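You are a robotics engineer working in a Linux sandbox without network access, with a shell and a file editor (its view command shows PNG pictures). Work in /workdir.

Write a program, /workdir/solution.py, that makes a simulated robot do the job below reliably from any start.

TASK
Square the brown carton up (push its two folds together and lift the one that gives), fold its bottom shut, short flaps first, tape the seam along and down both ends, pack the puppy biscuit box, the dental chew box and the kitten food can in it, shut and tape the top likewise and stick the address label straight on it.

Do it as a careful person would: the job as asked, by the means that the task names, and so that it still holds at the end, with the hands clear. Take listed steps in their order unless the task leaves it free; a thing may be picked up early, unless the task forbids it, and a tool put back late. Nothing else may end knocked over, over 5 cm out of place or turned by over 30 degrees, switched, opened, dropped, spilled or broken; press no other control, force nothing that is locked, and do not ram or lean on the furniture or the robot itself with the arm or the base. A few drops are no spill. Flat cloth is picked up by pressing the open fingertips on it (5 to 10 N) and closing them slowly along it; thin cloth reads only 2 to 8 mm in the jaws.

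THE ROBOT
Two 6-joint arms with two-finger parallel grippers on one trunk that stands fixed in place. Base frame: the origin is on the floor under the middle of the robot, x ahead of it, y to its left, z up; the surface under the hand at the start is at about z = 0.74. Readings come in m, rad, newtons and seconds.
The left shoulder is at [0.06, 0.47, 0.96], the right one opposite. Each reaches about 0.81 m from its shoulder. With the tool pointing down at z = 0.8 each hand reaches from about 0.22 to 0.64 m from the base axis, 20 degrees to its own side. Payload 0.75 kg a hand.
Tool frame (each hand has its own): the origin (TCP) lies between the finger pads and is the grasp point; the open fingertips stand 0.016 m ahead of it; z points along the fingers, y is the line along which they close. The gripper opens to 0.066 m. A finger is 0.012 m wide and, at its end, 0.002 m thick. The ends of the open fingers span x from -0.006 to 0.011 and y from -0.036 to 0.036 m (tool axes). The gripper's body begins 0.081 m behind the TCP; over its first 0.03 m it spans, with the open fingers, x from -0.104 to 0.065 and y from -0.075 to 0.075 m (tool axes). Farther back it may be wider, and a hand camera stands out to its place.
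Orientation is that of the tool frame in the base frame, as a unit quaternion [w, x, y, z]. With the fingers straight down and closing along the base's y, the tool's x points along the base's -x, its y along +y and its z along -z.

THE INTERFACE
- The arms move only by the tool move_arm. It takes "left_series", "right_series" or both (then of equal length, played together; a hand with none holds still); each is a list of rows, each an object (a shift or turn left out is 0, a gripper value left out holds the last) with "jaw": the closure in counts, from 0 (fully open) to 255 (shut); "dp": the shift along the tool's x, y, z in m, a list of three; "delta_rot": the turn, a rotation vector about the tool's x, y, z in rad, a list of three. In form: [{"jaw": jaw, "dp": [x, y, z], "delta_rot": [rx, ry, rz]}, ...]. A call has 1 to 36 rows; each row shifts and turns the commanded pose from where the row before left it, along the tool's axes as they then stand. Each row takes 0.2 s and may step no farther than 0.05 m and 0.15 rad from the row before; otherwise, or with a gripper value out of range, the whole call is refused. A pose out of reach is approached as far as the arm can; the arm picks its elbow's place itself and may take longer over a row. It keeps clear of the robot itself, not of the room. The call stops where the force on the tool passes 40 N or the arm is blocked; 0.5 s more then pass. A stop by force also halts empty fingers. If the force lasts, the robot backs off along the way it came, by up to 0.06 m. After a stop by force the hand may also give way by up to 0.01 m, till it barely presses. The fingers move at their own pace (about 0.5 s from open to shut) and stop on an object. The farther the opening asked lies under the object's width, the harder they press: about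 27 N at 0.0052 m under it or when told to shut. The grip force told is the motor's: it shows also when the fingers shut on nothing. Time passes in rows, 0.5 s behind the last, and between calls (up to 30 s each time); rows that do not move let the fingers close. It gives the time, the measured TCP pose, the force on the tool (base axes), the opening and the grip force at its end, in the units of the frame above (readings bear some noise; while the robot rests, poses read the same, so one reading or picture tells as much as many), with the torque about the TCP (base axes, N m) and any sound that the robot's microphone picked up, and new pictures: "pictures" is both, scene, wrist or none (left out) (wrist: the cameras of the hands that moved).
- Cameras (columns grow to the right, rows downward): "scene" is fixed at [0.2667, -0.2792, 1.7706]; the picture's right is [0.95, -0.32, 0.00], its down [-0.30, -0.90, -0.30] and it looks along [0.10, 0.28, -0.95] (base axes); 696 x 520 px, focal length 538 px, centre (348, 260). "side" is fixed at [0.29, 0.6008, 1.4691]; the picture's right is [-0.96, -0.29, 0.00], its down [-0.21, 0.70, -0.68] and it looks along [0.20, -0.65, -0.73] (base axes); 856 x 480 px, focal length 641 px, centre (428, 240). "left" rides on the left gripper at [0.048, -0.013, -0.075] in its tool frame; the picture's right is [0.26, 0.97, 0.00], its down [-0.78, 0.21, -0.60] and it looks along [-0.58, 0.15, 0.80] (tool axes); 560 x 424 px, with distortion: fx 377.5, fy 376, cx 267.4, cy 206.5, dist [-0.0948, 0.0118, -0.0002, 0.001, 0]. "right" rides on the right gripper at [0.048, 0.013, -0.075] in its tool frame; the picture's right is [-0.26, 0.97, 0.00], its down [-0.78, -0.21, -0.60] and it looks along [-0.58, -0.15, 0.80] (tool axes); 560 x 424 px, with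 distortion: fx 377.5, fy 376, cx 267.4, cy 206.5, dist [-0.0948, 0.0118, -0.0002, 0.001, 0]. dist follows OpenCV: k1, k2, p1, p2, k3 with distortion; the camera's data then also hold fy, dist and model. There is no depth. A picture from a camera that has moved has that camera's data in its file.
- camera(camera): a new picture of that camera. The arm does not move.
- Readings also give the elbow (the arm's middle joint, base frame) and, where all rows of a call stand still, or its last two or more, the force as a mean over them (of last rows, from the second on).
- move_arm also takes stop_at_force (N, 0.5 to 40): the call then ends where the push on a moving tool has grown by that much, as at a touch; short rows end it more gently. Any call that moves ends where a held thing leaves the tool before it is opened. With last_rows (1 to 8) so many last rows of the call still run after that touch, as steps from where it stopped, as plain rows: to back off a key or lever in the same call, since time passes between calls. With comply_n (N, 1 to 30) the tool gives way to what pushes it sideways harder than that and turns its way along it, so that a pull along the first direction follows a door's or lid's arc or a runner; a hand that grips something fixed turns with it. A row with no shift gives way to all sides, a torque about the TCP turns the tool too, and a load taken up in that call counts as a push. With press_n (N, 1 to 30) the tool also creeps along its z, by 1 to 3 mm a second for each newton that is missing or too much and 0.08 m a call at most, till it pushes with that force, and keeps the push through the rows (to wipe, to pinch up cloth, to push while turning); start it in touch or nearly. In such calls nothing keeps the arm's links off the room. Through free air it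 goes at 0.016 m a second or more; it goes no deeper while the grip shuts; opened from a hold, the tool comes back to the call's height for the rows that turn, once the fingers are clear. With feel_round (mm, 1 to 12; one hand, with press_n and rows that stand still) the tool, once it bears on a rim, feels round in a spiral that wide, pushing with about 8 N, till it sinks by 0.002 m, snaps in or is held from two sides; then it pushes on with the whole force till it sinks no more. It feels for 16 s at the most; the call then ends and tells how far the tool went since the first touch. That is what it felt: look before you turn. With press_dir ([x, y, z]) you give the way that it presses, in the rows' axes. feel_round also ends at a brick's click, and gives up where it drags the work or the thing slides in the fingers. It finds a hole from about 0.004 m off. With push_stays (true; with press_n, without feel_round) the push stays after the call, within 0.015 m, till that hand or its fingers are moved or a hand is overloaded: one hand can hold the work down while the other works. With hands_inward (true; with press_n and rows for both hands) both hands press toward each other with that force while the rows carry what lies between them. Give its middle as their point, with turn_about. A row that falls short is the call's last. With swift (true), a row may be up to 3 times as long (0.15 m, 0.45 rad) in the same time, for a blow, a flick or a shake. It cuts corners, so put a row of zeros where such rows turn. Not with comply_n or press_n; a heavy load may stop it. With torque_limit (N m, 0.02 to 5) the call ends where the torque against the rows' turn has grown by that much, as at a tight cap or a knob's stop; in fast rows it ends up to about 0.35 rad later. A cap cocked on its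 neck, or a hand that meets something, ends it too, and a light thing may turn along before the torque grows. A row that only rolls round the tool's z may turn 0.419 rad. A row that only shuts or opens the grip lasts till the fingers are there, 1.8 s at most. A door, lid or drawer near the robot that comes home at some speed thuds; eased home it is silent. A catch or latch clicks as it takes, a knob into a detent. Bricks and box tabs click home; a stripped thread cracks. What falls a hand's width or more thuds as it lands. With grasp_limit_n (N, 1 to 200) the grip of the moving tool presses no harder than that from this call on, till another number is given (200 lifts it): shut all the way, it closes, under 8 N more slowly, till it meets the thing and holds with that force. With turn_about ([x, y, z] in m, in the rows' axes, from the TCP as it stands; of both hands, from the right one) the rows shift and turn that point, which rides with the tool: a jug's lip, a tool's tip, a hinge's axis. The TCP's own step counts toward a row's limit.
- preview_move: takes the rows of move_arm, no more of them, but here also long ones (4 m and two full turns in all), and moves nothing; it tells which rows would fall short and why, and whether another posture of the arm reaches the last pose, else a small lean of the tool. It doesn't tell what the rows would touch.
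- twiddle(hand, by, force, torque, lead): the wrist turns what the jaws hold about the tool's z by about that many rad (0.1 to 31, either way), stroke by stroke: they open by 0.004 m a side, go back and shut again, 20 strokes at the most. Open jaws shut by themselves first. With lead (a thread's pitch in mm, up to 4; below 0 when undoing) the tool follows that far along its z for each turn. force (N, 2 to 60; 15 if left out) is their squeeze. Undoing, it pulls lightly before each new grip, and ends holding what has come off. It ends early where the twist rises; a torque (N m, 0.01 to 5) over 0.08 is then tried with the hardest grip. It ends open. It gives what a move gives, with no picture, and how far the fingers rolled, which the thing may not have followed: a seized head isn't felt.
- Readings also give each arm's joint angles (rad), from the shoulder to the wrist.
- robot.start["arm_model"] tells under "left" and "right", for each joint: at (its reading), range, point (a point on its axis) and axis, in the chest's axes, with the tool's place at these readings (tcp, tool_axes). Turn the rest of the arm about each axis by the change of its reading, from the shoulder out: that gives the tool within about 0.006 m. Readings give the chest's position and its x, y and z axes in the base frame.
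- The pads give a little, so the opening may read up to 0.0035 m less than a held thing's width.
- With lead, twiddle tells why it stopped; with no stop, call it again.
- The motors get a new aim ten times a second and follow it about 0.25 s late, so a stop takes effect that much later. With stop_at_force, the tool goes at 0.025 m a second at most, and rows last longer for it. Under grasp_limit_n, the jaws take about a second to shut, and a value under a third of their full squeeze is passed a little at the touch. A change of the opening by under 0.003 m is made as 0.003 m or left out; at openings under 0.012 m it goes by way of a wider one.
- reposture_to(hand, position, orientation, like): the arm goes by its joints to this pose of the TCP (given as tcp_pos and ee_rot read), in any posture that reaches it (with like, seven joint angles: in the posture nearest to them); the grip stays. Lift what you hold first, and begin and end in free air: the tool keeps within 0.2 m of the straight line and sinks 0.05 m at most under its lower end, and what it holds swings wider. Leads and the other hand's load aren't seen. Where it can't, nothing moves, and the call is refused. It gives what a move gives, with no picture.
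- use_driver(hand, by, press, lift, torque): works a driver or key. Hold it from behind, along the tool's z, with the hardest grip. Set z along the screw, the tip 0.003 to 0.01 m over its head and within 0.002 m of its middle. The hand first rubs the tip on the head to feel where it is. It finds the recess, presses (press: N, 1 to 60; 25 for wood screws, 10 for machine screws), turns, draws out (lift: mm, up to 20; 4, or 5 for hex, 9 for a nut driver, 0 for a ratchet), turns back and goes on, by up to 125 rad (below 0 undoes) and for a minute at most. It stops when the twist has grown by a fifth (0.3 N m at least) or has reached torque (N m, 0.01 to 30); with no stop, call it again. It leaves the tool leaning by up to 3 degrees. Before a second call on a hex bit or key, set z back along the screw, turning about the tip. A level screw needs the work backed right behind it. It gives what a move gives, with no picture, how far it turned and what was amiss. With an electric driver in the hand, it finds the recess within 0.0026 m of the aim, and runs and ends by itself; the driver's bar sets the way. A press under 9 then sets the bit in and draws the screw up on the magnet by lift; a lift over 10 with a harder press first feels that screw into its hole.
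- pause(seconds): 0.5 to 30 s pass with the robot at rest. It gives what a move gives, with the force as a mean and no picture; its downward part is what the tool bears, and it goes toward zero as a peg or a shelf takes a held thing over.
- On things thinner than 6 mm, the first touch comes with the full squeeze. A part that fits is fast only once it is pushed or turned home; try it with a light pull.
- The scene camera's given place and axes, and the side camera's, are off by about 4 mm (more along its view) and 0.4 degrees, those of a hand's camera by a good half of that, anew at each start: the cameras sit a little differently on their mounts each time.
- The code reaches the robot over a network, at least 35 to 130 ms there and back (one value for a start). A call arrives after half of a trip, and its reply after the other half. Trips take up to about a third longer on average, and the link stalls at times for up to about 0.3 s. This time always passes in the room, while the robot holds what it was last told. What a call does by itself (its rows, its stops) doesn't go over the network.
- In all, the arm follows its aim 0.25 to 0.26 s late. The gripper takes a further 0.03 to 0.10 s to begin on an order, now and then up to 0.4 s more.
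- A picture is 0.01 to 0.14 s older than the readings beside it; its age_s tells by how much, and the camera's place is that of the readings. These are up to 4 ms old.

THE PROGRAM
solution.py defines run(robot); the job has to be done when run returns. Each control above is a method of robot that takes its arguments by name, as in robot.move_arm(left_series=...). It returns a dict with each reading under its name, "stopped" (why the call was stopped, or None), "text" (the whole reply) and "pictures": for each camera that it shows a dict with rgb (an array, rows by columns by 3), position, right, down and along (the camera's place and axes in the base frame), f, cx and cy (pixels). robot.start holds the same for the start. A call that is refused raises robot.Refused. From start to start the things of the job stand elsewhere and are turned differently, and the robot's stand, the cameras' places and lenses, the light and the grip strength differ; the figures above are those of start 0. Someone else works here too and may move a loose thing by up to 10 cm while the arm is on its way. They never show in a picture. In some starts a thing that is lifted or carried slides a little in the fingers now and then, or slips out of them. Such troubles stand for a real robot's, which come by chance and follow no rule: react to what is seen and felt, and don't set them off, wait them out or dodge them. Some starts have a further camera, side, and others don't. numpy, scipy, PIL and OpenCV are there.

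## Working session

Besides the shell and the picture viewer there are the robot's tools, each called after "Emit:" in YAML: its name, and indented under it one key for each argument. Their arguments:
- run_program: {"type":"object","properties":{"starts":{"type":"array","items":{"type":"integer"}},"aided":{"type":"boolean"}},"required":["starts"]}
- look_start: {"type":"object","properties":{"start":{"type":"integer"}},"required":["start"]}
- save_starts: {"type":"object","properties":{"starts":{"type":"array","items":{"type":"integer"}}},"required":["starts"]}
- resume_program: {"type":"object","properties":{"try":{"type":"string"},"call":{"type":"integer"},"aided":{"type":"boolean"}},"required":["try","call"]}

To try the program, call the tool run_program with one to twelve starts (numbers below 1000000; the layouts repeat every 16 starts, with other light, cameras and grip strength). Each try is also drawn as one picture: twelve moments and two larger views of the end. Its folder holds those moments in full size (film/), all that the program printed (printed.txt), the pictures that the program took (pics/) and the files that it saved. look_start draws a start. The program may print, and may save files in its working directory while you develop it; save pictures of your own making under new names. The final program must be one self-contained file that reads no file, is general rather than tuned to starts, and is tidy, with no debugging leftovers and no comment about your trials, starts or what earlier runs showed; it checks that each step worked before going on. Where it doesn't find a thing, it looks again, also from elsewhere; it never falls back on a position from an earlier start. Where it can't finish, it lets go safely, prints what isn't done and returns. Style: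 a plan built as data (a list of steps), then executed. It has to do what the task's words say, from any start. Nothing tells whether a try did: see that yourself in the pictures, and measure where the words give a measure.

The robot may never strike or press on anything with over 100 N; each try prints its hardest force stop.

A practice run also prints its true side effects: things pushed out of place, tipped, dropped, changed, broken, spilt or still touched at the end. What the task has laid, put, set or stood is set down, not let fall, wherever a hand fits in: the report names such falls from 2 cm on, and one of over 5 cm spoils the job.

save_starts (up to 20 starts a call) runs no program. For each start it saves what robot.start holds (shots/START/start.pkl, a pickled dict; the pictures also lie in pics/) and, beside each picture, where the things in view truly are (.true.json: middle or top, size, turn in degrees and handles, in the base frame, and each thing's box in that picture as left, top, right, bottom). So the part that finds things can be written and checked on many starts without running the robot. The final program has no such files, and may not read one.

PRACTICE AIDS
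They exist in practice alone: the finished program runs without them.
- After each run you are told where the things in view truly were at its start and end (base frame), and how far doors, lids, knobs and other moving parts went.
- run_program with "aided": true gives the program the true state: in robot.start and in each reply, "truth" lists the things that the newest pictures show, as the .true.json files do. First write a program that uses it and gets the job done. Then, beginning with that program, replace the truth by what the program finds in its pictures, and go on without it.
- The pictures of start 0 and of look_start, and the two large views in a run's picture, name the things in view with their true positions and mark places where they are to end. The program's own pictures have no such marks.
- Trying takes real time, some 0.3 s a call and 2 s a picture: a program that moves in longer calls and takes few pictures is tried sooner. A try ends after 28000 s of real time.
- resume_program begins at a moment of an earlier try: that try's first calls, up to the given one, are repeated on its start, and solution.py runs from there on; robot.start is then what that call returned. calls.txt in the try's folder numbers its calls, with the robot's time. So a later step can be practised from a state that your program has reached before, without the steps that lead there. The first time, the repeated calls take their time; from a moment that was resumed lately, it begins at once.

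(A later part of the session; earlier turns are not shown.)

```bash
cd /workdir; cat src/c_eyes.py src/d_things.py
```

```text
# ---------------------------------------------------------------- the cameras

# Bounds of log(red / green), log(green / blue) and log(brightness), each against the picture's greys.
COLOURS = {"card": ((0.10, 0.60), (0.17, 1.20), (-1.8, 9)), "orange": ((0.28, 1.20), (0.33, 9), (-1.5, 9)),
           "red": ((0.62, 9), (-0.3, 0.45), (-2, 9)), "green": ((-9, -0.22), (-9, 9), (-2, 9)),
           "purple": ((-0.1, 9), (-9, -0.18), (-2, 9)), "white": ((-0.13, 0.13), (-0.15, 0.17), (0.2, 9)),
           "grey": ((-0.10, 0.10), (-0.12, 0.14), (-0.6, 0.3)), "dark": ((-0.2, 0.12), (-0.3, 0.15), (-9, -0.3)),
           "any": ((-9, 9), (-9, 9), (-9, 9))}


class View:
    """A picture with its camera: T is the camera's pose (right, down, along) in the base frame."""

    def __init__(self, camera, data):
        self.camera, self.rgb = camera, np.ascontiguousarray(data["rgb"], np.uint8)
        u, _, vt = np.linalg.svd(np.column_stack([data["right"], data["down"], data["along"]]))
        self.T = self.read_pose = pose(data["position"], u @ vt)
        self.f, self.c = vec(data["f"], data.get("fy", data["f"])), vec(data["cx"], data["cy"])
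        self.dist = np.asarray(data.get("dist", np.zeros(5)), float)
        self.clear = np.ones(self.rgb.shape[:2], np.uint8)
        self.joints, self.lag, self.maps = None, None, {}

    def project(self, pts):
        q = (pts - self.T[:3, 3]) @ self.T[:3, :3]
        n = q[..., :2] / np.maximum(q[..., 2:], 1e-3)
        r2 = np.minimum(n[..., :1] ** 2 + n[..., 1:] ** 2, 2.0)
        return n * (1 + self.dist[0] * r2 + self.dist[1] * r2 * r2) * self.f + self.c

    def rays(self, px):
        """Unit rays through pixels, in the camera's axes."""
        n = bent = (px - self.c) / self.f
        for _ in range(6):
            r2 = (n * n).sum(-1, keepdims=True)
            n = bent / (1 + self.dist[0] * r2 + self.dist[1] * r2 * r2)
        return unit(np.concatenate([n, np.ones_like(n[..., :1])], -1))

    def hide(self, pts, rim):
        """Mark where a convex piece of the robot blocks the picture, with a rim of some pixels."""
        pts = pts[(pts - self.T[:3, 3]) @ self.T[:3, 2] > 0.01]
        if len(pts) > 2:
            hull = cv2.convexHull(self.project(pts).astype(np.int32))
            cv2.fillConvexPoly(self.clear, hull, 0)
            cv2.polylines(self.clear, [hull], True, 0, 2 * rim)

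    def shows(self, colour, px):
        """How well a table of pixels shows a colour, or one of several joined by +, from 0 to 1."""
        if colour not in self.maps:
            r, g, b = np.log(cv2.blur(self.rgb, (3, 3)) + np.float32(8)).transpose(2, 0, 1)
            tones = np.stack([r - g, g - b, np.maximum(r, g)])
            some = tones[:, ::4, ::4][:, (self.clear[::4, ::4] > 0) & (g[::4, ::4] > math.log(70))]
            some = some[:, (np.abs(some[0]) < 0.12) & (np.abs(some[1] - 0.04) < 0.15)]
            tones -= (np.median(some, axis=1) if some.shape[1] > 200 else vec(0, 0.04, 5))[:, None, None]
            inside = [np.minimum.reduce([np.minimum(tone - low, high - tone) for tone, (low, high) in
                                         zip(tones, COLOURS[name])]) for name in colour.split("+")]
            self.maps[colour] = (255 * np.clip(0.5 + np.max(inside, axis=0) / 0.08, 0, 1)).astype(np.uint8)
        return sample(self.maps[colour], px) / np.float32(255)


def sample(image, px):
    """An image's values at a table of pixels; 0 outside it."""
    return cv2.remap(image, np.ascontiguousarray(px, np.float32), None, cv2.INTER_LINEAR)


class Eyes:
    """The cameras, and how they and the arms' joints truly stand against their readings."""

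    def __init__(self, robot):
        self.robot = robot
        start = {camera: View(camera, data) for camera, data in robot.link.start["pictures"].items()}
        self.fixed = [camera for camera in start if camera not in HANDS]
        self.mount = {hand: inv(robot.arm[hand].read_pose) @ start[hand].T for hand in HANDS}
        self.trim = {camera: np.eye(4) for camera in start}

    def shoot(self, camera):
        view = View(camera, self.robot.link.camera(camera=camera)["pictures"][camera])
        if camera in HANDS:
            arm = self.robot.arm[camera]
            view.joints, view.lag = arm.joints, arm.weight_lag(arm.joints)
        view.T = self.place(view)
        for hand, arm in self.robot.arm.items():
            if hand != camera:
                for part in arm_parts(hand, arm.true_joints, arm.width):
                    view.hide(skin([part], 0.05), 5)
            elif arm.width > OPEN - 0.003:
                for finger in np.split(fingers(arm.width), 2):
                    view.hide(apply(arm.pose, np.vstack([finger, finger + 0.004 * X])), 12)
            else:
                view.clear[round(view.project(apply(arm.pose, TIP * Z))[1]) - 12:] = 0
        return view

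    def place(self, view):
        """Where the camera truly was for a picture."""
        T = view.read_pose @ self.trim[view.camera]
        if view.camera not in HANDS:
            return T
        error = self.robot.arm[view.camera].error(view.lag)
        return forward(view.camera, view.joints + error)[0] @ inv(forward(view.camera, view.joints)[0]) @ T

    def poses(self, hand, eye, target):
        """Tool poses, one for each roll, that show the target in the part of the picture above the fingers."""
        ahead = aim(target - eye, x=vec(0.01, -1, 0.02))
        return [pose(eye, ahead @ rz(roll) @ rx(rad(-11))) @ inv(self.mount[hand])
                for roll in rad(np.arange(0, 360, 15))]

    def calibrate(self, views):
        """Adjust the cameras' mounts and the joints so that the pictures agree. Returns the points that they show."""
        track, seen_in, rays = tracks(views)
        spread = np.concatenate([np.repeat([0.002, 0.004] if camera in HANDS else [0.005, 0.007], 3)
                                 for camera in self.trim] + [np.repeat([0.04, 0.6, 0.006], 6)] * 2)

        def misses(p, weight):
            for camera, twist in zip(self.trim, p.reshape(-1, 6)):
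                self.trim[camera] = pose(twist[:3], rot(twist[3:]))
            for arm, values in zip(self.robot.arm.values(), p[-36:].reshape(2, 3, 6)):
                arm.zero, arm.flex, arm.play = values
            T = np.array([self.place(view) for view in views])[seen_in]
            way, eye = np.einsum("nij,nj->ni", T[:, :3, :3], rays), T[:, :3, 3]
            across = (np.eye(3) - way[:, :, None] * way[:, None, :]) * weight[:, None, None]
            firsts = np.flatnonzero(np.diff(track, prepend=-1))
            points = np.linalg.solve(np.add.reduceat(across, firsts) + 1e-9 * np.eye(3),
                                     np.add.reduceat(across @ eye[..., None], firsts))[..., 0]
            local = np.einsum("nji,nj->ni", T[:, :3, :3], points[track] - eye)
            return 400 * np.cross(unit(local), rays)[:, :2], points, np.linalg.norm(local, axis=1)

        p, weight = np.zeros(len(spread)), np.ones(len(track))
        for scale in (30, 20, 12, 8, 5, 3, 2, 1.5, 1, 1):
            miss, _, depth = misses(p, weight)
            trust = 1 / (1 + (miss ** 2).sum(1) / scale ** 2)
            weight = (trust / np.maximum(depth, 0.1)) ** 2
            r = np.array([np.append(misses(q, weight)[0] * trust[:, None] * 2 / scale, q / spread)
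                          for q in np.vstack([p, p + 1e-5 * np.eye(len(p))])])
            J = (r[1:] - r[0]) / 1e-5
            p = p - np.linalg.solve(J @ J.T, J @ r[0])
        miss, points, _ = misses(p, weight)
        agreed = np.linalg.norm(miss, axis=1) < 1.5
        if agreed.sum() < 400:
            raise Failure("the pictures do not agree well enough to calibrate the arms")
        for view in views:
            view.T = self.place(view)
        for arm in self.robot.arm.values():
            arm.stay()
        return points[np.bincount(track, agreed) >= 3]


def tracks(views):
    """Features that several views show: for each sighting the feature's number, the view's number and the ray."""
    sift, features = cv2.SIFT_create(1200, contrastThreshold=0.02), []
    for view in views:
        marks, looks = sift.detectAndCompute(cv2.cvtColor(view.rgb, cv2.COLOR_RGB2GRAY), view.clear)
        if len(marks) < 10:
            raise Failure("a camera shows nothing")
        features.append((view.rays(np.array([mark.pt for mark in marks])), np.sqrt(looks / looks.sum(1)[:, None])))
    parent = {}

    def root(sighting):
        while parent.setdefault(sighting, sighting) != sighting:
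            sighting = parent[sighting]
        return sighting

    for (i, (rays_i, looks_i)), (j, (rays_j, looks_j)) in itertools.combinations(enumerate(features), 2):
        like = looks_i @ looks_j.T
        own, best = np.arange(len(like)), like.argmax(1)
        first, mutual = like[own, best], like.argmax(0)[best] == own
        like[own, best] = 0
        own = own[mutual & (1 - first < 0.64 * (1 - like.max(1)))]
        if len(own) < 12:
            continue
        flat = [rays[:, :2] / rays[:, 2:] for rays in (rays_i[own], rays_j[best[own]])]
        fitting = cv2.findEssentialMat(*flat, np.eye(3), cv2.RANSAC, 0.999, 1 / 400)[1]
        if fitting is not None and fitting.sum() >= 12:
            for k in own[fitting.ravel() > 0]:
                parent[root((i, k))] = root((j, best[k]))
    groups = {}
    for sighting in list(parent):
        groups.setdefault(root(sighting), []).append(sighting)
    groups = [group for group in groups.values() if len({i for i, _ in group}) == len(group)]
    if len(groups) < 100:
        raise Failure("the pictures have too little in common to calibrate the arms")
    sightings = [(n, i, features[i][0][k]) for n, group in enumerate(groups) for i, k in group]
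    return (np.array(column) for column in zip(*sightings))


# ---------------------------------------------------------------- the things and how they are found

LONG, WIDE, HIGH, FLAP, BOARD = 0.24, 0.17, 0.101, 0.086, 0.004
SHORT_HINGE, LONG_HINGE = 0.047, 0.051
TAPE_WIDTH, TAPE_TAIL = 0.048, 0.055
ROLLER, ROLLER_RADIUS = vec(0.238, -0.031, 0.029), 0.0125
LABEL_LENGTH, LABEL_WIDTH, FEEDER_HEIGHT = 0.114, 0.076, 0.075
CHANCE = 0.2
CORNERS = np.array(list(itertools.product((-1, 1), repeat=3)) * 2)
OCTAGONS = np.array([(math.cos(a), math.sin(a), z) for a in np.arange(8) * math.pi / 4 for z in (-1, 1)])


class Thing:
    """A rigid thing that stands at the state x, y, yaw. It looks the same after each period of yaw."""

    def __init__(self, name, parts, period, sure=0.45, mass=0.1, centre=(0, 0, 0.02)):
        self.name, self.own, self.period, self.sure, self.mass, self.centre = name, parts, period, sure, mass, centre
        self.state, self.lift, self.spread = None, 0.0, vec(0.008, 0.008, 0.1 if period else 0)

    def shape(self, state):
        return placed(shifted(spot(*state[:3]), self.lift * Z), self.own)

    def variants(self, state):
        """Other states worth a try, too far off to be reached by small changes."""
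        return []

    @property
    def parts(self):
        return [] if self.state is None else self.shape(self.state)

    @property
    def frame(self):
        return spot(*self.state[:3])

    def move_to(self, T):
        self.state[:3] = T[0, 3], T[1, 3], math.atan2(T[1, 0], T[0, 0])


class Good(Thing):
    """A box or a can that is to be packed at the slot (x, y) of the carton."""

    def __init__(self, name, size, colour, slot):
        (x, y, z), self.size, self.slot = vec(*size) / 2, vec(*size), slot
        if x == y:
            super().__init__(name, [drum(0, 0, x, (0, 1.3 * z), colour), drum(0, 0, x, (1.3 * z, 2 * z))], 0, 0.5)
        else:
            super().__init__(name, [block((-x, x), (-y, y), (0, 2 * z), colour)], math.pi)


class Carton(Thing):
    """The state is x, y, yaw, the angle between its walls and the angles of the upper flaps.

    Walls and flaps are counted round from the +x end, so the even ones are the short ones.
    """

    def __init__(self):
        super().__init__("brown carton", None, 2 * math.pi)
        self.stance, self.loose, self.taped = "lying", (), False
        self.spread = vec(0.008, 0.008, 0.06, 0, 0, 0, 0, 0)

    @property
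    def middle(self):
        """The height of the middle of the walls while it stands."""
        return LONG_HINGE + (FLAP if self.stance == "on flaps" else BOARD / 2)

    @property
    def top(self):
        """The height of its shut top."""
        return self.middle + LONG_HINGE + BOARD / 2

    def body(self, state):
        if self.stance != "lying":
            return shifted(spot(*state[:3]), self.middle * Z)
        return spot(*state[:3]) @ pose(R=rx(math.pi / 2)) @ pose(WIDE / 2 * rz(state[3])[:, 0] + BOARD * Y)

    def shape(self, state):
        a, b = LONG / 2 * X, WIDE / 2 * rz(state[3])[:, 0]
        lower, parts = math.pi / 2 if self.stance == "on bottom" else 0, []
        for k, (centre, along) in enumerate(((a, b), (b, -a), (-a, -b), (-b, a))):
            half = np.linalg.norm(along)
            wall = pose(centre, rz(math.atan2(along[1], along[0]))) @ pose(-BOARD / 2 * Y)
            parts.append(Part(wall, vec(half, BOARD / 2, HIGH / 2), "card", False))
            for up, angle in ((1, state[4 + k]), (-1, lower)):
                hinge = wall @ pose(up * (LONG_HINGE if k % 2 else SHORT_HINGE) * Z, rx(-up * angle))
                parts.append(Part(hinge @ pose(up * FLAP / 2 * Z), vec(half - 0.003, BOARD / 2, FLAP / 2), "card", False))
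        return placed(self.body(state), parts)

    def expect(self, flaps=None, skew=None, loose=()):
        """Tell the angles (degrees) that it should have now, and for some of them the others that they may have."""
        if flaps is not None:
            self.state[4:] = rad(flaps)
        if skew is not None:
            self.state[3] = rad(skew)
        self.loose, self.spread[3:] = loose, 0
        for k, _ in loose:
            self.spread[k] = 0.06 if k == 3 else 0.12

    def at(self, x, y, yaw):
        """The same carton at another place."""
        other = copy.deepcopy(self)
        other.state[:3] = x, y, yaw
        return other

    def variants(self, state):
        return [[np.where(np.arange(8) == k, rad(angle), state) for angle in angles] for k, angles in self.loose
                if angles]


def gun():
    return Thing("tape gun", placed(pose(0.029 * Z), [
        block((-0.055, 0.072), (-0.011, 0.011), (-0.014, 0.014), "red"),
        drum(0.132, 0.030, 0.054, (-0.024, 0.024), "orange"), drum(0.132, 0.030, 0.037, (-0.024, 0.026), "red"),
        drum(ROLLER[0], ROLLER[1], ROLLER_RADIUS, (-0.025, 0.025), "dark")]),
        2 * math.pi, mass=0.45, centre=(0.12, 0.02, 0.029))


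def label():
    x, y = LABEL_LENGTH / 2, LABEL_WIDTH / 2
    return Thing("address label", [block((-x, x), (-y, y), (FEEDER_HEIGHT, FEEDER_HEIGHT + 0.0005), "white"),
                                   block((-0.033, 0.085), (-0.06, 0.06), (0, FEEDER_HEIGHT), "dark")], 2 * math.pi, 0.3)


def outline(solid, eye):
    """Points along the parts' edges: the part's number, and the point and the edge's direction in its frame."""
    step, found = np.clip(solid.half.max() / 12, 0.004, 0.009), []
    for k, half in enumerate(solid.half):
        edges = []
        if solid.round[k]:
            angles = np.linspace(0, 2 * math.pi, math.ceil(2 * math.pi * half[0] / step), endpoint=False)
            ring = np.column_stack([np.cos(angles), np.sin(angles), 0 * angles])
            edges += [((ring + up * Z) * half, np.cross(Z, ring)) for up in (-1, 1)]
            x, y, _ = apply(inv(solid.T[k]), eye)
            flank = math.acos(min(1, half[0] / math.hypot(x, y)))
            lines = [(2, rz(math.atan2(y, x) + side * flank)[:, 0]) for side in (-1, 1)]
        else:
            lines = [(axis, np.roll(vec(0, u, v), axis)) for axis in range(3) for u in (-1, 1) for v in (-1, 1)]
        for axis, corner in lines:
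            count, way = int(2 * half[axis] / step), np.eye(3)[axis]
            marks = (2 * np.arange(count)[:, None] + 1) / max(count, 1) - 1
            edges.append(((corner + marks * way) * half, np.tile(way, (count, 1))))
        points, ways = (np.vstack(column) for column in zip(*edges))
        found.append((np.full(len(points), k), points, ways))
    return (np.concatenate(column) for column in zip(*found))


def evidence(view, solids, others, reach):
    """For each edge point of solids[0] in sight: how much the picture looks like that edge at each pixel across it,
    and by how many pixels the edge moves across in the further solids."""
    solid, eye = solids[0], view.T[:3, 3]
    part, local, way = outline(solid, eye)
    points = np.einsum("nij,nj->ni", solid.T[part, :3, :3], local) + solid.T[part, :3, 3]
    px, far = view.project(points), np.linalg.norm(points - eye, axis=1)
    along = view.project(points + 0.001 * np.einsum("nij,nj->ni", solid.T[part, :3, :3], way)) - px
    keep = (sample(view.clear, px[None])[0] > 0) & ((points - eye) @ view.T[:3, 2] > 0.02)
    keep &= np.linalg.norm(along, axis=1) * far > 0.0003 * view.f[0]
    for blocker in [solid] + others:
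        keep[keep] = blocker.entries(eye, unit(points[keep] - eye)).min(0) > far[keep] - 0.0006
    if keep.sum() < 4:
        return None
    part, local, px, along = part[keep], local[keep], px[keep], unit(along[keep])
    across = along @ np.array([[0, 1], [-1, 0]])
    moves = [((view.project(np.einsum("nij,nj->ni", s.T[part, :3, :3], local) + s.T[part, :3, 3]) - px) * across).sum(1)
             for s in solids]
    line = px[:, None] + np.arange(-reach - 3, reach + 4)[:, None] * across[:, None]
    tone = np.log(sum(sample(view.rgb, line + shift * along[:, None]).astype(np.float32) for shift in (-1.5, 0, 1.5)) + 60)
    step = np.linalg.norm(tone[:, 4:-2] - tone[:, 2:-4], axis=2) + 1e-6
    peak = maximum_filter1d(step, 5)
    value = step ** 2 / (peak ** 2 + 0.1 ** 2)
    shown = {colour: view.shows(colour, line) for colour in set(solid.colour)}
    for side, window in ((-1, slice(0, -6)), (1, slice(6, None))):
        entries = solid.entries(eye, view.rays(px + 3 * side * across) @ view.T[:3, :3].T)
        beside = np.where(np.isfinite(entries.min(0)), solid.colour[entries.argmin(0)], "")
        for colour, shows in shown.items():
            inside, outside = beside == colour, (beside == "") & (solid.colour[part] == colour) & (colour != "any")
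            value[inside] *= 0.2 + 0.8 * shows[inside, window]
            value[outside] *= 1 - 0.6 * shows[outside, window]
    clear = sample(view.clear, line) > 0
    value[~(clear[:, :-6] & clear[:, 6:])] = CHANCE
    return value, np.array(moves).T[:, 1:]


def agreement(shape, state, views, others):
    """By how much the pictures show a shape's edges better than chance, summed, and how well on average."""
    found = [evidence(view, [Solid(shape(state))], others, 2) for view in views]
    values = np.concatenate([value.max(1) for value, _ in filter(None, found)] + [np.zeros(10)])
    return (values - 1.5 * CHANCE).sum(), values.mean()


def fit(shape, start, spread, views, others, levels=((1, 2.5), (0.4, 1.3), (0.15, 0.8))):
    """The state near the start at which the shape's edges lie best on those of the pictures."""
    state, free, random = start.copy(), np.flatnonzero(spread), np.random.default_rng(0)
    for width, blur in levels:
        solids = [Solid(shape(state + 0.02 * change)) for change in np.vstack([0 * spread, np.diag(spread)[free]])]
        reach = round(4 + 36 * width)
        found = list(filter(None, (evidence(view, solids, others, reach) for view in views)))
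        if not found:
            break
        value, moves = (np.vstack(column) for column in zip(*found))
        value = gaussian_filter1d(value, blur, mode="nearest") * math.sqrt(blur) - CHANCE
        rows = np.tile(np.arange(len(value), dtype=np.float32), (120, 1))
        moves, best, gone = (moves / 0.02).astype(np.float32), np.zeros(len(free)), (state - start)[free] / spread[free]
        for size in width * np.geomspace(1.5, 0.08, 6 + 2 * len(free)):
            tries = best + size * random.normal(size=(120, len(free))) * (random.random((120, len(free))) < 0.5)
            tries[0] = best
            score = cv2.remap(value, tries.astype(np.float32) @ moves.T + reach, rows, cv2.INTER_LINEAR).sum(1)
            best = tries[np.argmax(score - 0.5 * ((tries + gone) ** 2).sum(1))]
        state[free] += best * spread[free]
    return state


def showing(views, colour, points):
    """For each row of a table of points, the share of them that the pictures show in a colour."""
    shown, seen = np.zeros((2, len(points)))
    for view in views:
        px = view.project(points)
        clear = sample(view.clear, px) * ((points - view.T[:3, 3]) @ view.T[:3, 2] > 0.02)
        shown, seen = shown + (view.shows(colour, px) * clear).sum(1), seen + clear.sum(1)
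    return shown / (seen + points.shape[1])


def coloured(parts):
    return [part for part in parts if part.colour not in ("any", "dark")]


def silhouetting(thing, views):
    """A function that tells for a state how much more the thing's silhouettes hold of its colours than of others."""
    colour = "+".join(sorted({part.colour for part in coloured(thing.shape(np.zeros(8)))}))
    tints = []
    for view in views:
        px = np.stack(np.meshgrid(*[np.arange(0, size, 4) for size in view.clear.shape[::-1]]), -1)
        tint = 0.6 * view.shows(colour, px) + 0.4 * view.shows(colour.replace("+white", ""), px) - 0.5
        tints.append(tint * sample(view.clear, px))

    def held(state):
        solid, total = Solid(coloured(thing.shape(state))), 0
        corners = np.where(solid.round[:, None, None], OCTAGONS, CORNERS) * solid.half[:, None]
        corners = corners @ solid.T[:, :3, :3].transpose(0, 2, 1) + solid.T[:, None, :3, 3]
        for view, tint in zip(views, tints):
            mask, middle = np.zeros(tint.shape, np.uint8), corners.mean((0, 1)) - view.T[:3, 3]
            if middle @ view.T[:3, 2] > 0.03:
                for hull in (view.project(corners) / 4).round().astype(np.int32):
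                    cv2.fillConvexPoly(mask, cv2.convexHull(hull), 1)
                total += tint[mask > 0].sum() * np.linalg.norm(middle) / view.f[0]
        return total

    return held


def climb(score, state, spread, steps):
    """A better state by random steps that get smaller. Returns its score and the state."""
    random, best = np.random.default_rng(0), score(state)
    for size in np.geomspace(1, 0.2, steps):
        other = state + size * spread * random.normal(size=len(state)) * (random.random(len(state)) < 0.6)
        best, state = max((best, state), (score(other), other), key=lambda pair: pair[0])
    return best, state


def likely_states(thing, state, views, reach, turn):
    """A few states within a reach and a turn of a state, at which the pictures show the thing's colours."""
    parts = coloured(placed(inv(spot(*state[:3])), thing.shape(state)))
    points = np.random.default_rng(0).permutation(skin(parts, 0.02))[:24]
    colour = "+".join(sorted({part.colour for part in parts})).replace("+white", "")
    places = np.array(list(itertools.product(*(np.arange(c - r, c + r, 0.012) for c, r in zip(state, reach)), [TABLE])))
    span = min(2 * turn, thing.period)
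    yaws = state[2] + span * np.linspace(-0.5, 0.5, math.ceil(span / 0.4) + 1)
    scores = np.array([showing(views, colour, places[:, None] + points @ rz(yaw).T) for yaw in yaws])
    states = [state, *itertools.chain(*thing.variants(state))]
    for _ in range(12):
        k, n = np.unravel_index(scores.argmax(), scores.shape)
        states.append(np.concatenate([places[n, :2], [yaws[k]], state[3:]]))
        scores[max(k - 1, 0):k + 2, np.linalg.norm(places - places[n], axis=1) < 0.045] = -1
    score, spread = silhouetting(thing, views), thing.spread * np.where(np.arange(len(state)) == 3, 5, 2.5)
    for steps, keep in ((25, 5), (100, 3)):
        found = sorted((climb(score, state, spread, steps) for state in states), key=lambda pair: -pair[0])
        states = [state for _, state in found[:keep]]
    return states


def best_views(views, parts, count=5):
    """The pictures that show the most of some parts."""
    points = skin(parts, 0.03)

    def shown(view):
        depth = (points - view.T[:3, 3]) @ view.T[:3, 2]
        return (sample(view.clear, view.project(points)[None])[0] * (depth > 0.02) / np.maximum(depth, 0.3)).sum()

    return sorted(views, key=shown, reverse=True)[:count]


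def refine(thing, state, views, others):
    """The thing's best state near a state, how strongly the pictures speak for it and how well it fits."""
    views = best_views(views, thing.shape(state))
    if thing.variants(state):
        state = fit(thing.shape, state, thing.spread, views, others, ((1, 2.5), (0.3, 1.0)))
        for k in range(len(thing.variants(state))):
            state = max([state] + thing.variants(state)[k], key=lambda s: agreement(thing.shape, s, views, others))
    state = fit(thing.shape, state, thing.spread, views, others)
    return (state, *agreement(thing.shape, state, views, others))


def locate(thing, views, others, near=None, reach=(0.12, 0.12), turn=0.6):
    """Find a thing where it is believed to be, or else round there or round near. Returns whether it was found."""
    others = [Solid(others)] if others else []
    found = [] if near is not None else [refine(thing, thing.state, views, others)]
    if not found or found[0][2] < thing.sure + 0.12:
        states = likely_states(thing, thing.state if near is None else near, views, reach, turn)
        found += [refine(thing, state, views, others) for state in states]
    state, _, quality = max(found, key=lambda result: result[1])
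    if quality >= thing.sure:
        thing.state = state
    return quality >= thing.sure


def table_edge(views):
    """How far ahead the table's grey top begins, behind its wooden rim."""
    xs = np.arange(0.17, 0.34, 0.003)
    lines = np.array([[(x, y, TABLE) for y in np.linspace(-0.45, 0.3, 60)] for x in xs])
    return xs[np.argmax(showing(views, "grey", lines + 0.006 * X) * showing(views, "card", lines - 0.005 * X))]
```

```bash
cd /workdir; cat src/e_job.py src/g_steps.py
```

```text
# ---------------------------------------------------------------- looking, weighing up and moving

UNWORKABLE, LIKING = 1000, 0.03
UNSURVEYED = [block((0.175, 1.2), (-1, 1), (0.7, 0.88)), block((0.64, 1.2), (-1, 1), (0.7, 1.2))]
SURVEY = [  # for the left and the right camera: where it is, where it looks and its roll
    (((0.33, 0.20, 1.12), (0.42, 0.15, 0.76), 0), ((0.35, -0.45, 1.12), (0.47, -0.48, 0.76), 0)),
    (((0.45, 0.30, 1.10), (0.40, 0.05, 0.76), 90), ((0.48, -0.40, 1.10), (0.42, -0.15, 0.76), -90)),
    (((0.28, 0.35, 1.05), (0.58, 0.10, 0.80), 0), ((0.28, -0.13, 1.08), (0.55, 0.05, 0.78), 0)),
    (((0.25, 0.05, 1.10), (0.48, -0.15, 0.76), -45), ((0.30, -0.38, 1.10), (0.70, -0.15, 0.85), 60)),
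    (((0.30, 0.08, 1.15), (0.70, 0.00, 0.85), 45), ((0.25, -0.28, 1.15), (0.45, -0.22, 0.76), -45)),
    (((0.48, 0.14, 1.12), (0.35, 0.08, 0.76), -90), ((0.42, -0.22, 1.12), (0.47, -0.48, 0.76), 90)),
    (((0.42, 0.22, 1.20), (0.48, -0.15, 0.76), 0), ((0.48, -0.22, 1.12), (0.35, -0.22, 0.76), 150)),
    (((0.22, 0.25, 1.15), (0.45, -0.05, 0.78), 0), ((0.24, -0.48, 1.15), (0.48, -0.12, 0.78), 0))]


def options(**values):
    """Lists the values, best first, that may be chosen for the arguments of a function that writes a script.

    A script is a list of legs (see lay_out), which may also have these entries:
    travel: get there by any free way; load: what the hands carry from now on; sweep: points of a thing that is moved;
    feel: hands that correct their offset after the leg; may_stop: go on after a stop; check: called after the leg.
    """
    def mark(write):
        write.options = values
        return write
    return mark


def motion(leg):
    return {key: leg[key] for key in ("left", "right", "push", "jaws", "speed", "turn", "dwell") if key in leg}


def burden(margins):
    """What margins cost: nothing from 1 up, and under 0 they cannot be worked with."""
    return sum(UNWORKABLE * (1 - 0.3 * m) if m < 0 else (1 - m) ** 4 for m in margins if m < 1)


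class Job:
    """The robot with all that it knows of the table."""

    def __init__(self, link):
        self.robot = Robot(link)
        self.eyes = Eyes(self.robot)
        self.carton, self.gun, self.label = Carton(), gun(), label()
        self.goods = [Good("puppy biscuit box", (0.105, 0.052, 0.038), "orange+white", (0.0, -0.038)),
                      Good("dental chew box", (0.08, 0.045, 0.032), "green+white", (0.036, 0.038)),
                      Good("kitten food can", (0.056, 0.056, 0.038), "purple+white", (-0.043, 0.038))]
        self.things = [self.carton, self.gun, self.label] + self.goods
        self.edge, self.furniture, self.ground, self.views = None, STAND, UNSURVEYED, []

    def parts(self, *but):
        """The parts of the things on the table."""
        but += tuple(arm.load.thing for arm in self.robot.arm.values())
        return [part for thing in self.things if thing not in but for part in thing.parts]

    def travel(self, goals, jaws=None):
        self.robot.travel(self.furniture + self.ground + self.parts(), goals, jaws)

    def viewpoint(self, hand, eyes, target, roll=None):
        """A tool pose that shows a target from the first of some places that it can, at a roll or with little ado."""
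        arm, solid = self.robot.arm[hand], Solid(self.furniture + self.ground + self.parts())
        for eye in eyes:
            poses = self.eyes.poses(hand, np.asarray(eye), np.asarray(target))
            found = [(np.abs(q - arm.q).max() if roll is None else abs(wrap(15 * k - roll, 360)), k, q)
                     for k, (q, slack) in enumerate(solve(hand, T) for T in poses) if slack > 0.15]
            for _, k, q in sorted(found):
                if solid.distances(np.vstack(arm_skin(hand, q, OPEN))).min() > 0.02:
                    return poses[k]
        raise Failure(f"the {hand} hand finds no place to look from")

    def watch(self, target, hands=HANDS, far=0.36, swing=0, steep=52):
        """Turn the hands' cameras on a point, each from its own side or swung round from there."""
        goals = {}
        for hand in hands:
            x, y, _ = SHOULDER[hand] - target
            goals[hand] = self.viewpoint(hand, [
                target + far * more * rz(math.atan2(y, x) - SIDE[hand] * rad(round_)) @ slant(X, Z, steep + up)
                for more in (1, 1.3, 1.7) for round_ in (swing, swing / 2, 20, 0) for up in (0, 12, -12)], target)
        self.travel(goals, dict.fromkeys(hands, OPEN))

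    def find(self, thing, cameras, **search):
        """Take pictures and find a thing in them. Returns whether it was found."""
        self.views = [self.eyes.shoot(camera) for camera in cameras]
        return locate(thing, self.views, self.parts(thing), **search)

    def look(self, thing, hands=HANDS, **how):
        """Find a thing anew; where it does not show, look again from elsewhere."""
        target = skin(thing.parts, 0.05).mean(0)
        for elsewhere in ({}, dict(swing=45, far=0.45), dict(swing=-30, steep=70, far=0.45)):
            self.watch(target, hands, **{**how, **elsewhere})
            if self.find(thing, [*hands, *self.eyes.fixed], reach=(0.2, 0.2) if elsewhere else (0.12, 0.12)):
                return
        raise Failure(f"the {thing.name} is not to be seen")

    def survey(self):
        """Take pictures from all round, calibrate the arms by them and find the table and the things."""
        for hand in HANDS:
            self.robot.anchor(hand)
        views = []
        for pair in SURVEY:
            self.travel({hand: self.viewpoint(hand, [eye], target, roll)
                         for hand, (eye, target, roll) in zip(HANDS, pair)})
            views += [self.eyes.shoot(hand) for hand in HANDS]
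        views += [self.eyes.shoot(camera) for camera in self.eyes.fixed]
        self.eyes.calibrate(views)
        self.edge = table_edge(views)
        searches = [(self.carton, (0.43, -0.1, rad(90), rad(178), 0, 0, 0, 0), (0.17, 0.22), 0.6),
                    (self.gun, (0.38, -0.45, 0), (0.17, 0.22), 0.8), (self.label, (0.55, 0.12, 0), (0.14, 0.22), 0.6)]
        for thing, near, reach, turn in searches + [(good, (0.42, 0.12, 0), (0.2, 0.28), 4) for good in self.goods]:
            if not locate(thing, views, self.parts(thing), vec(*near), reach, turn):
                thing.state = vec(*near)
                self.look(thing)
        self.furnish()

    def furnish(self):
        """Keep off the cards at the back of the table and what stands about to the left."""
        self.furniture = STAND + [block((self.edge + 0.44, 1.2), (-1, 1), (0.7, 1.05))]
        self.ground = [block((self.edge, 1.2), (-1, 1), (0.6, TABLE)),
                       block((self.edge, 1.2), (self.label.state[1] + 0.09, 1), (0.6, TABLE + 0.085))]

    def strain(self, script, touched, room, enough):
        """How near a script takes the arms to their limits, to things and to each other. Stops counting at enough."""
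        solid, arms = Solid(self.furniture + self.parts(*touched)), self.robot.arm
        stations = {hand: [(arm.goal, arm.push, arm.opening)] for hand, arm in arms.items()}
        joints, loads, cost = {h: a.q for h, a in arms.items()}, {h: a.load for h, a in arms.items()}, 0
        for leg in script:
            loads.update(leg.get("load", {}))
            if "sweep" in leg:
                resting = np.append(leg["sweep"][leg["sweep"][:, 2] < TABLE + 0.01, 0], 1)
                cost += 3 * burden([(solid.distances(leg["sweep"]).min() + 0.003) / room,
                                    (np.percentile(resting, 15) - self.edge + 0.01) / 0.03])
            hands = [hand for hand in HANDS if hand in leg]
            stations = {hand: way[-1:] for hand, way in stations.items()}
            coarse = 99 if "travel" in leg else 1
            lay_out(stations, **{**motion(leg), "push": None, "dwell": 0, "speed": 0.05 * coarse, "turn": 0.3 * coarse})
            for k in range(1, len(stations["left"]) if hands else 0):
                margins = []
                for hand in hands:
                    T, _, opening = stations[hand][k]
                    last, (joints[hand], slack) = joints[hand], solve(hand, T)
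                    tips, body = arm_skin(hand, joints[hand], opening)
                    margins += [slack / 0.25, (1.6 * coarse - np.abs(joints[hand] - last).max()) / 0.8,
                                (solid.distances(np.vstack([tips, apply(T, loads[hand].skin)])).min() + 0.008) / room,
                                (min(solid.distances(body).min(), body[:, 2].min() - TABLE) + 0.003) / room]
                right = arm_parts("right", joints["right"], stations["right"][k][2])
                right += placed(stations["right"][k][0], loads["right"].parts)
                left = np.vstack(arm_skin("left", joints["left"], stations["left"][k][2]))
                cost += burden(margins + [(Solid(right).distances(left).min() + 0.005) / 0.025])
                if cost >= enough:
                    return cost
        return cost

    def weigh(self, write, choices, touched, room=0.025):
        """Choose among values for a script's arguments: one at a time and, if that is not enough, several at random.

        Returns the cost and the values.
        """
        counts, costs, random = [len(some) for some in choices.values()], {}, np.random.default_rng(0)

        def values(picks):
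            return {name: choices[name][k] for name, k in zip(choices, picks)}

        def better(best, picks):
            liking, bar = LIKING * sum(picks), costs.get(best, math.inf)
            if picks not in costs and liking < bar:
                costs[picks] = liking + self.strain(write(**values(picks)), touched, room, bar - liking)
            return picks if costs.get(picks, math.inf) < bar - 1e-9 else best

        best, start, leaps = better(None, (0,) * len(counts)), None, 0
        while start != best:
            start = best
            for n, count in enumerate(counts):
                for k in range(count):
                    best = better(best, best[:n] + (k,) + best[n + 1:])
            while start == best and leaps < min(60 * costs[best] - 30, 300):
                leaps += 1
                changed = random.random(len(counts)) < 3 / (len(counts) + 2)
                best = better(best, tuple(np.where(changed, random.integers(counts), best).tolist()))
        return costs[best], values(best)

    def choose(self, write, *things, touched=None, room=0.025, choices=None, **given):
        """The easiest way to do something with things: a function that writes its script for where they then are."""
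        fixed = functools.partial(write, *things, **given)
        cost, values = self.weigh(fixed, {**write.options, **(choices or {})}, touched or things, room)
        if cost >= UNWORKABLE:
            raise Failure(f"the arms have no room for {write.__name__.replace('_', ' ')}")
        return functools.partial(fixed, **values)

    def approach(self, thing, hands, plan):
        """Hover over a thing, with the first leg of a planned script, until a close look shows it where it is expected.

        Returns the function that writes the script.
        """
        for _ in range(4):
            write, expected = plan(), thing.frame
            self.perform(write()[:1])
            if not self.find(thing, hands):
                self.look(thing, hands)
            elif gap(expected, thing.frame)[0] < 0.02 and gap(expected, thing.frame)[1] < 0.15:
                return write
        raise Failure(f"the {thing.name} is never where it was seen")

    def perform(self, script):
        robot, pending = self.robot, []

        def flush():
            if pending:
                robot.move(*pending)
                pending.clear()

        for leg in script:
            if leg.keys() & {"load", "travel", "may_stop"}:
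                flush()
            for hand, load in leg.get("load", {}).items():
                robot.arm[hand].load = load
            if "travel" in leg:
                self.travel({hand: leg[hand] for hand in HANDS if hand in leg}, leg.get("jaws"))
            elif motion(leg) and not ("may_stop" in leg and robot.move(motion(leg), may_stop=True)):
                pending.append(motion(leg))
            if leg.keys() & {"feel", "check"}:
                flush()
            for hand in leg.get("feel", ()):
                robot.arm[hand].feel()
            if "check" in leg:
                leg["check"](robot)
        flush()

    def do(self, write, *things, **how):
        self.perform(self.choose(write, *things, **how)())


# ---------------------------------------------------------------- the steps

SHORT, LONG_ONES = (4, 6), (5, 7)
UPRIGHT = tuple((k, ()) for k in range(3, 8))
GENTLE_GRIP = 12
ACROSS = dict(x=(0.40, 0.42, 0.38, 0.44, 0.36), y=(-0.15, -0.13, -0.17, -0.11, -0.19, -0.09), yaw=(-90, -80, -100, -70))
ASLANT = dict(x=(0.40, 0.42, 0.38, 0.44, 0.36), y=(-0.14, -0.12, -0.16, -0.1, -0.18, -0.2), yaw=(-25, -32, -18, -40))


def bring(job, places, *writers):
    """Slide the standing carton to one of some places, unless the scripts can be done with ease where it is."""
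    carton = job.carton
    choices = {name: values for writer in writers for name, values in getattr(writer, "func", writer).options.items()}

    def write(x, y, yaw, **values):
        there = carton.at(x, y, rad(yaw))
        script = [dict(sweep=skin(there.parts, 0.05))]
        for writer in writers:
            script += writer(there, **{name: values[name] for name in getattr(writer, "func", writer).options})
        return script

    best = None
    for _ in range(3):
        x, y, yaw = *carton.state[:2], deg(carton.state[2])
        here = math.inf
        if min(places["yaw"]) - 10 < yaw < max(places["yaw"]) + 10:
            here = job.weigh(functools.partial(write, x, y, yaw), choices, (carton,))[0]
        if here < 1.5:
            return
        best, values = job.weigh(write, {**places, **choices}, (carton,)) if best is None else (best, values)
        if here < 1.3 * best + 1.5:
            return
        goal = spot(values["x"], values["y"], rad(values["yaw"]))
        job.do(shifting, carton, goal=goal)
        carton.move_to(goal)
        job.look(carton)


def square_up(job):
    carton = job.carton
    if carton.state[3] > rad(150):
        job.perform(job.approach(carton, HANDS, lambda: job.choose(squaring, carton))()[1:])
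        carton.state[:2] -= 0.12 * carton.frame[:2, 0]
    else:
        off = deg(carton.state[3]) - 90
        job.do(racking, carton, peak=133 + 1.5 * off if off > 0 else 65 + off)
    carton.expect(skew=90, loose=[(3, (60, 75, 105, 120, 140, 178))])
    job.look(carton)


def is_square(job):
    return abs(deg(job.carton.state[3]) - 90) < 5


def stand_up(job):
    carton = job.carton
    write = job.choose(standing_up, carton)
    job.perform(write())
    carton.stance = "on flaps"
    carton.move_to(spot(write.keywords["x"], write.keywords["y"], rad(write.keywords["yaw"] - 90)))
    carton.expect(skew=180 - deg(carton.state[3]), loose=UPRIGHT)
    job.look(carton)


def stands(stance):
    return lambda job: job.carton.stance == stance


def fold_short_flaps(job):
    carton = job.carton
    bring(job, ACROSS, folding_short_flaps)
    job.do(folding_short_flaps, carton)
    carton.expect(flaps=(78, 0, 78, 0), skew=90, loose=[(3, ()), (5, ()), (7, ()), *[(k, (0, 30, 55)) for k in SHORT]])
    job.look(carton)


def short_flaps_lie(job):
    return all(job.carton.state[k] > rad(62) for k in SHORT)


def measure_grip(job):
    """How the gun, which slips round as it is lifted, sits in the right hand."""
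    tool, held = job.robot.right.pose, Thing("tape gun", job.gun.own, 0)
    held.shape = lambda state: placed(tool @ inv(gun_grip(*state)), job.gun.own)
    held.spread = vec(4, 0.003, 0.003)
    job.views = [job.eyes.shoot(camera) for camera in (*HANDS, *job.eyes.fixed)]
    found = [refine(held, vec(lean, 0.05, 0.016), job.views, [Solid(job.parts())]) for lean in (42, 50, 58)]
    return gun_grip(*max(found, key=lambda result: result[1])[0])


def shut_and_tape(job):
    carton, gun, robot = job.carton, job.gun, job.robot
    hanging = gun_grip(*GUN_HANGS)
    bring(job, ASLANT, folding_long_flaps, holding_shut, functools.partial(taping, gun=gun, grip=hanging))
    job.do(folding_long_flaps, carton)
    carton.expect(flaps=(90, 53, 90, 90))
    job.do(holding_shut, carton)
    carton.expect(flaps=(90, 90, 90, 90), skew=90)
    job.look(carton, RIGHT)
    job.perform(job.approach(gun, RIGHT, lambda: job.choose(taking_the_gun, gun))()[1:])
    job.perform(job.choose(taping, carton, gun, grip=hanging)()[:1])
    grip, robot.heard = measure_grip(job), ""
    job.do(taping, carton, gun, grip=grip)
    carton.taped = "snap" in robot.heard
    job.do(laying_the_gun_down, gun)
    job.find(gun, RIGHT)
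    carton.expect(loose=[(k, (50, 70)) for k in LONG_ONES])
    job.look(carton)


def is_taped(job):
    return job.carton.taped and all(job.carton.state[k] > rad(80) for k in LONG_ONES)


def turn_over(job):
    carton = job.carton
    write = job.choose(turning_over, carton)
    job.perform(write())
    carton.stance, carton.taped = "on bottom", False
    carton.move_to(spot(write.keywords["x"], write.keywords["y"], rad(write.keywords["yaw"])))
    carton.expect(flaps=(0, 0, 0, 0), loose=UPRIGHT[1:])
    job.look(carton)


def pack(job, k):
    good, carton = job.goods[k], job.carton
    turns = dict(choices=dict(turn=TURNS[:2] if good.period else TURNS))
    job.robot.grip_limit = GENTLE_GRIP
    job.look(good, LEFT, far=0.3)
    if solve("right", good.frame @ good_grip(good, 0, 0) @ pose(-0.06 * Z))[0][2] < 0.7:
        write = job.approach(good, LEFT, lambda: job.choose(passing_over, good, **turns))
        job.perform(write()[1:])
        good.move_to(spot(write.keywords["x"], write.keywords["y"], rad(write.keywords["yaw"])))
        job.watch(good.frame[:3, 3] + 0.15 * Y, LEFT)
    job.perform(job.approach(good, RIGHT, lambda: job.choose(packing, good, carton, touched=(good,), room=0.012,
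                                                             **turns))()[1:])
    job.robot.grip_limit = FULL_GRIP
    good.lift = 2 * BOARD
    good.move_to(carton.frame @ pose([*good.slot, 0]))
    job.look(good, RIGHT, far=0.33, steep=80)
    job.look(carton)


def is_packed(job, k):
    x, y, _ = apply(inv(job.carton.frame), job.goods[k].frame[:3, 3])
    return abs(x) < LONG / 2 and abs(y) < WIDE / 2


def count_goods(job):
    """From here on what is in the carton moves with it."""
    job.things = [thing for thing in job.things if thing not in job.goods]


def stick_label(job):
    carton, label = job.carton, job.label
    job.look(label, LEFT, far=0.25, steep=65)
    job.perform(job.approach(label, LEFT, lambda: job.choose(labelling, label, carton))()[1:])
    job.do(smoothing, carton)
    job.look(carton)


Step = namedtuple("Step", "what act done tries")
SHUTTING = [Step("fold the short flaps of the {}", fold_short_flaps, short_flaps_lie, 3),
            Step("shut and tape the {}", shut_and_tape, is_taped, 2)]
PLAN = [Step("find the things", Job.survey, lambda job: all(thing.parts for thing in job.things), 1),
        Step("square the carton up", square_up, is_square, 5),
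        Step("stand the carton up", stand_up, stands("on flaps"), 2),
        *[step._replace(what=step.what.format("bottom")) for step in SHUTTING],
        Step("turn the carton over", turn_over, stands("on bottom"), 2),
        *[Step(f"pack the {name}", functools.partial(pack, k=k), functools.partial(is_packed, k=k), 3)
          for k, name in enumerate(("puppy biscuit box", "dental chew box", "kitten food can"))],
        Step("check the contents", count_goods, lambda job: True, 1),
        *[step._replace(what=step.what.format("top")) for step in SHUTTING],
        Step("stick the address label on", stick_label, lambda job: True, 2)]


def carry_out(job, step):
    """Do a step until it shows as done. Returns whether it does."""
    for _ in range(step.tries):
        try:
            step.act(job)
            if step.done(job):
                return True
        except Failure as failure:
            print(f"Could not {step.what}: {failure}.")
            return False
    return False


def run(robot):
    job = Job(robot)
    for k, step in enumerate(PLAN):
        if not carry_out(job, step):
            print("Not done: " + "; ".join(rest.what for rest in PLAN[k:]) + ".")
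            return
    print("The carton is packed, taped and labelled.")
```

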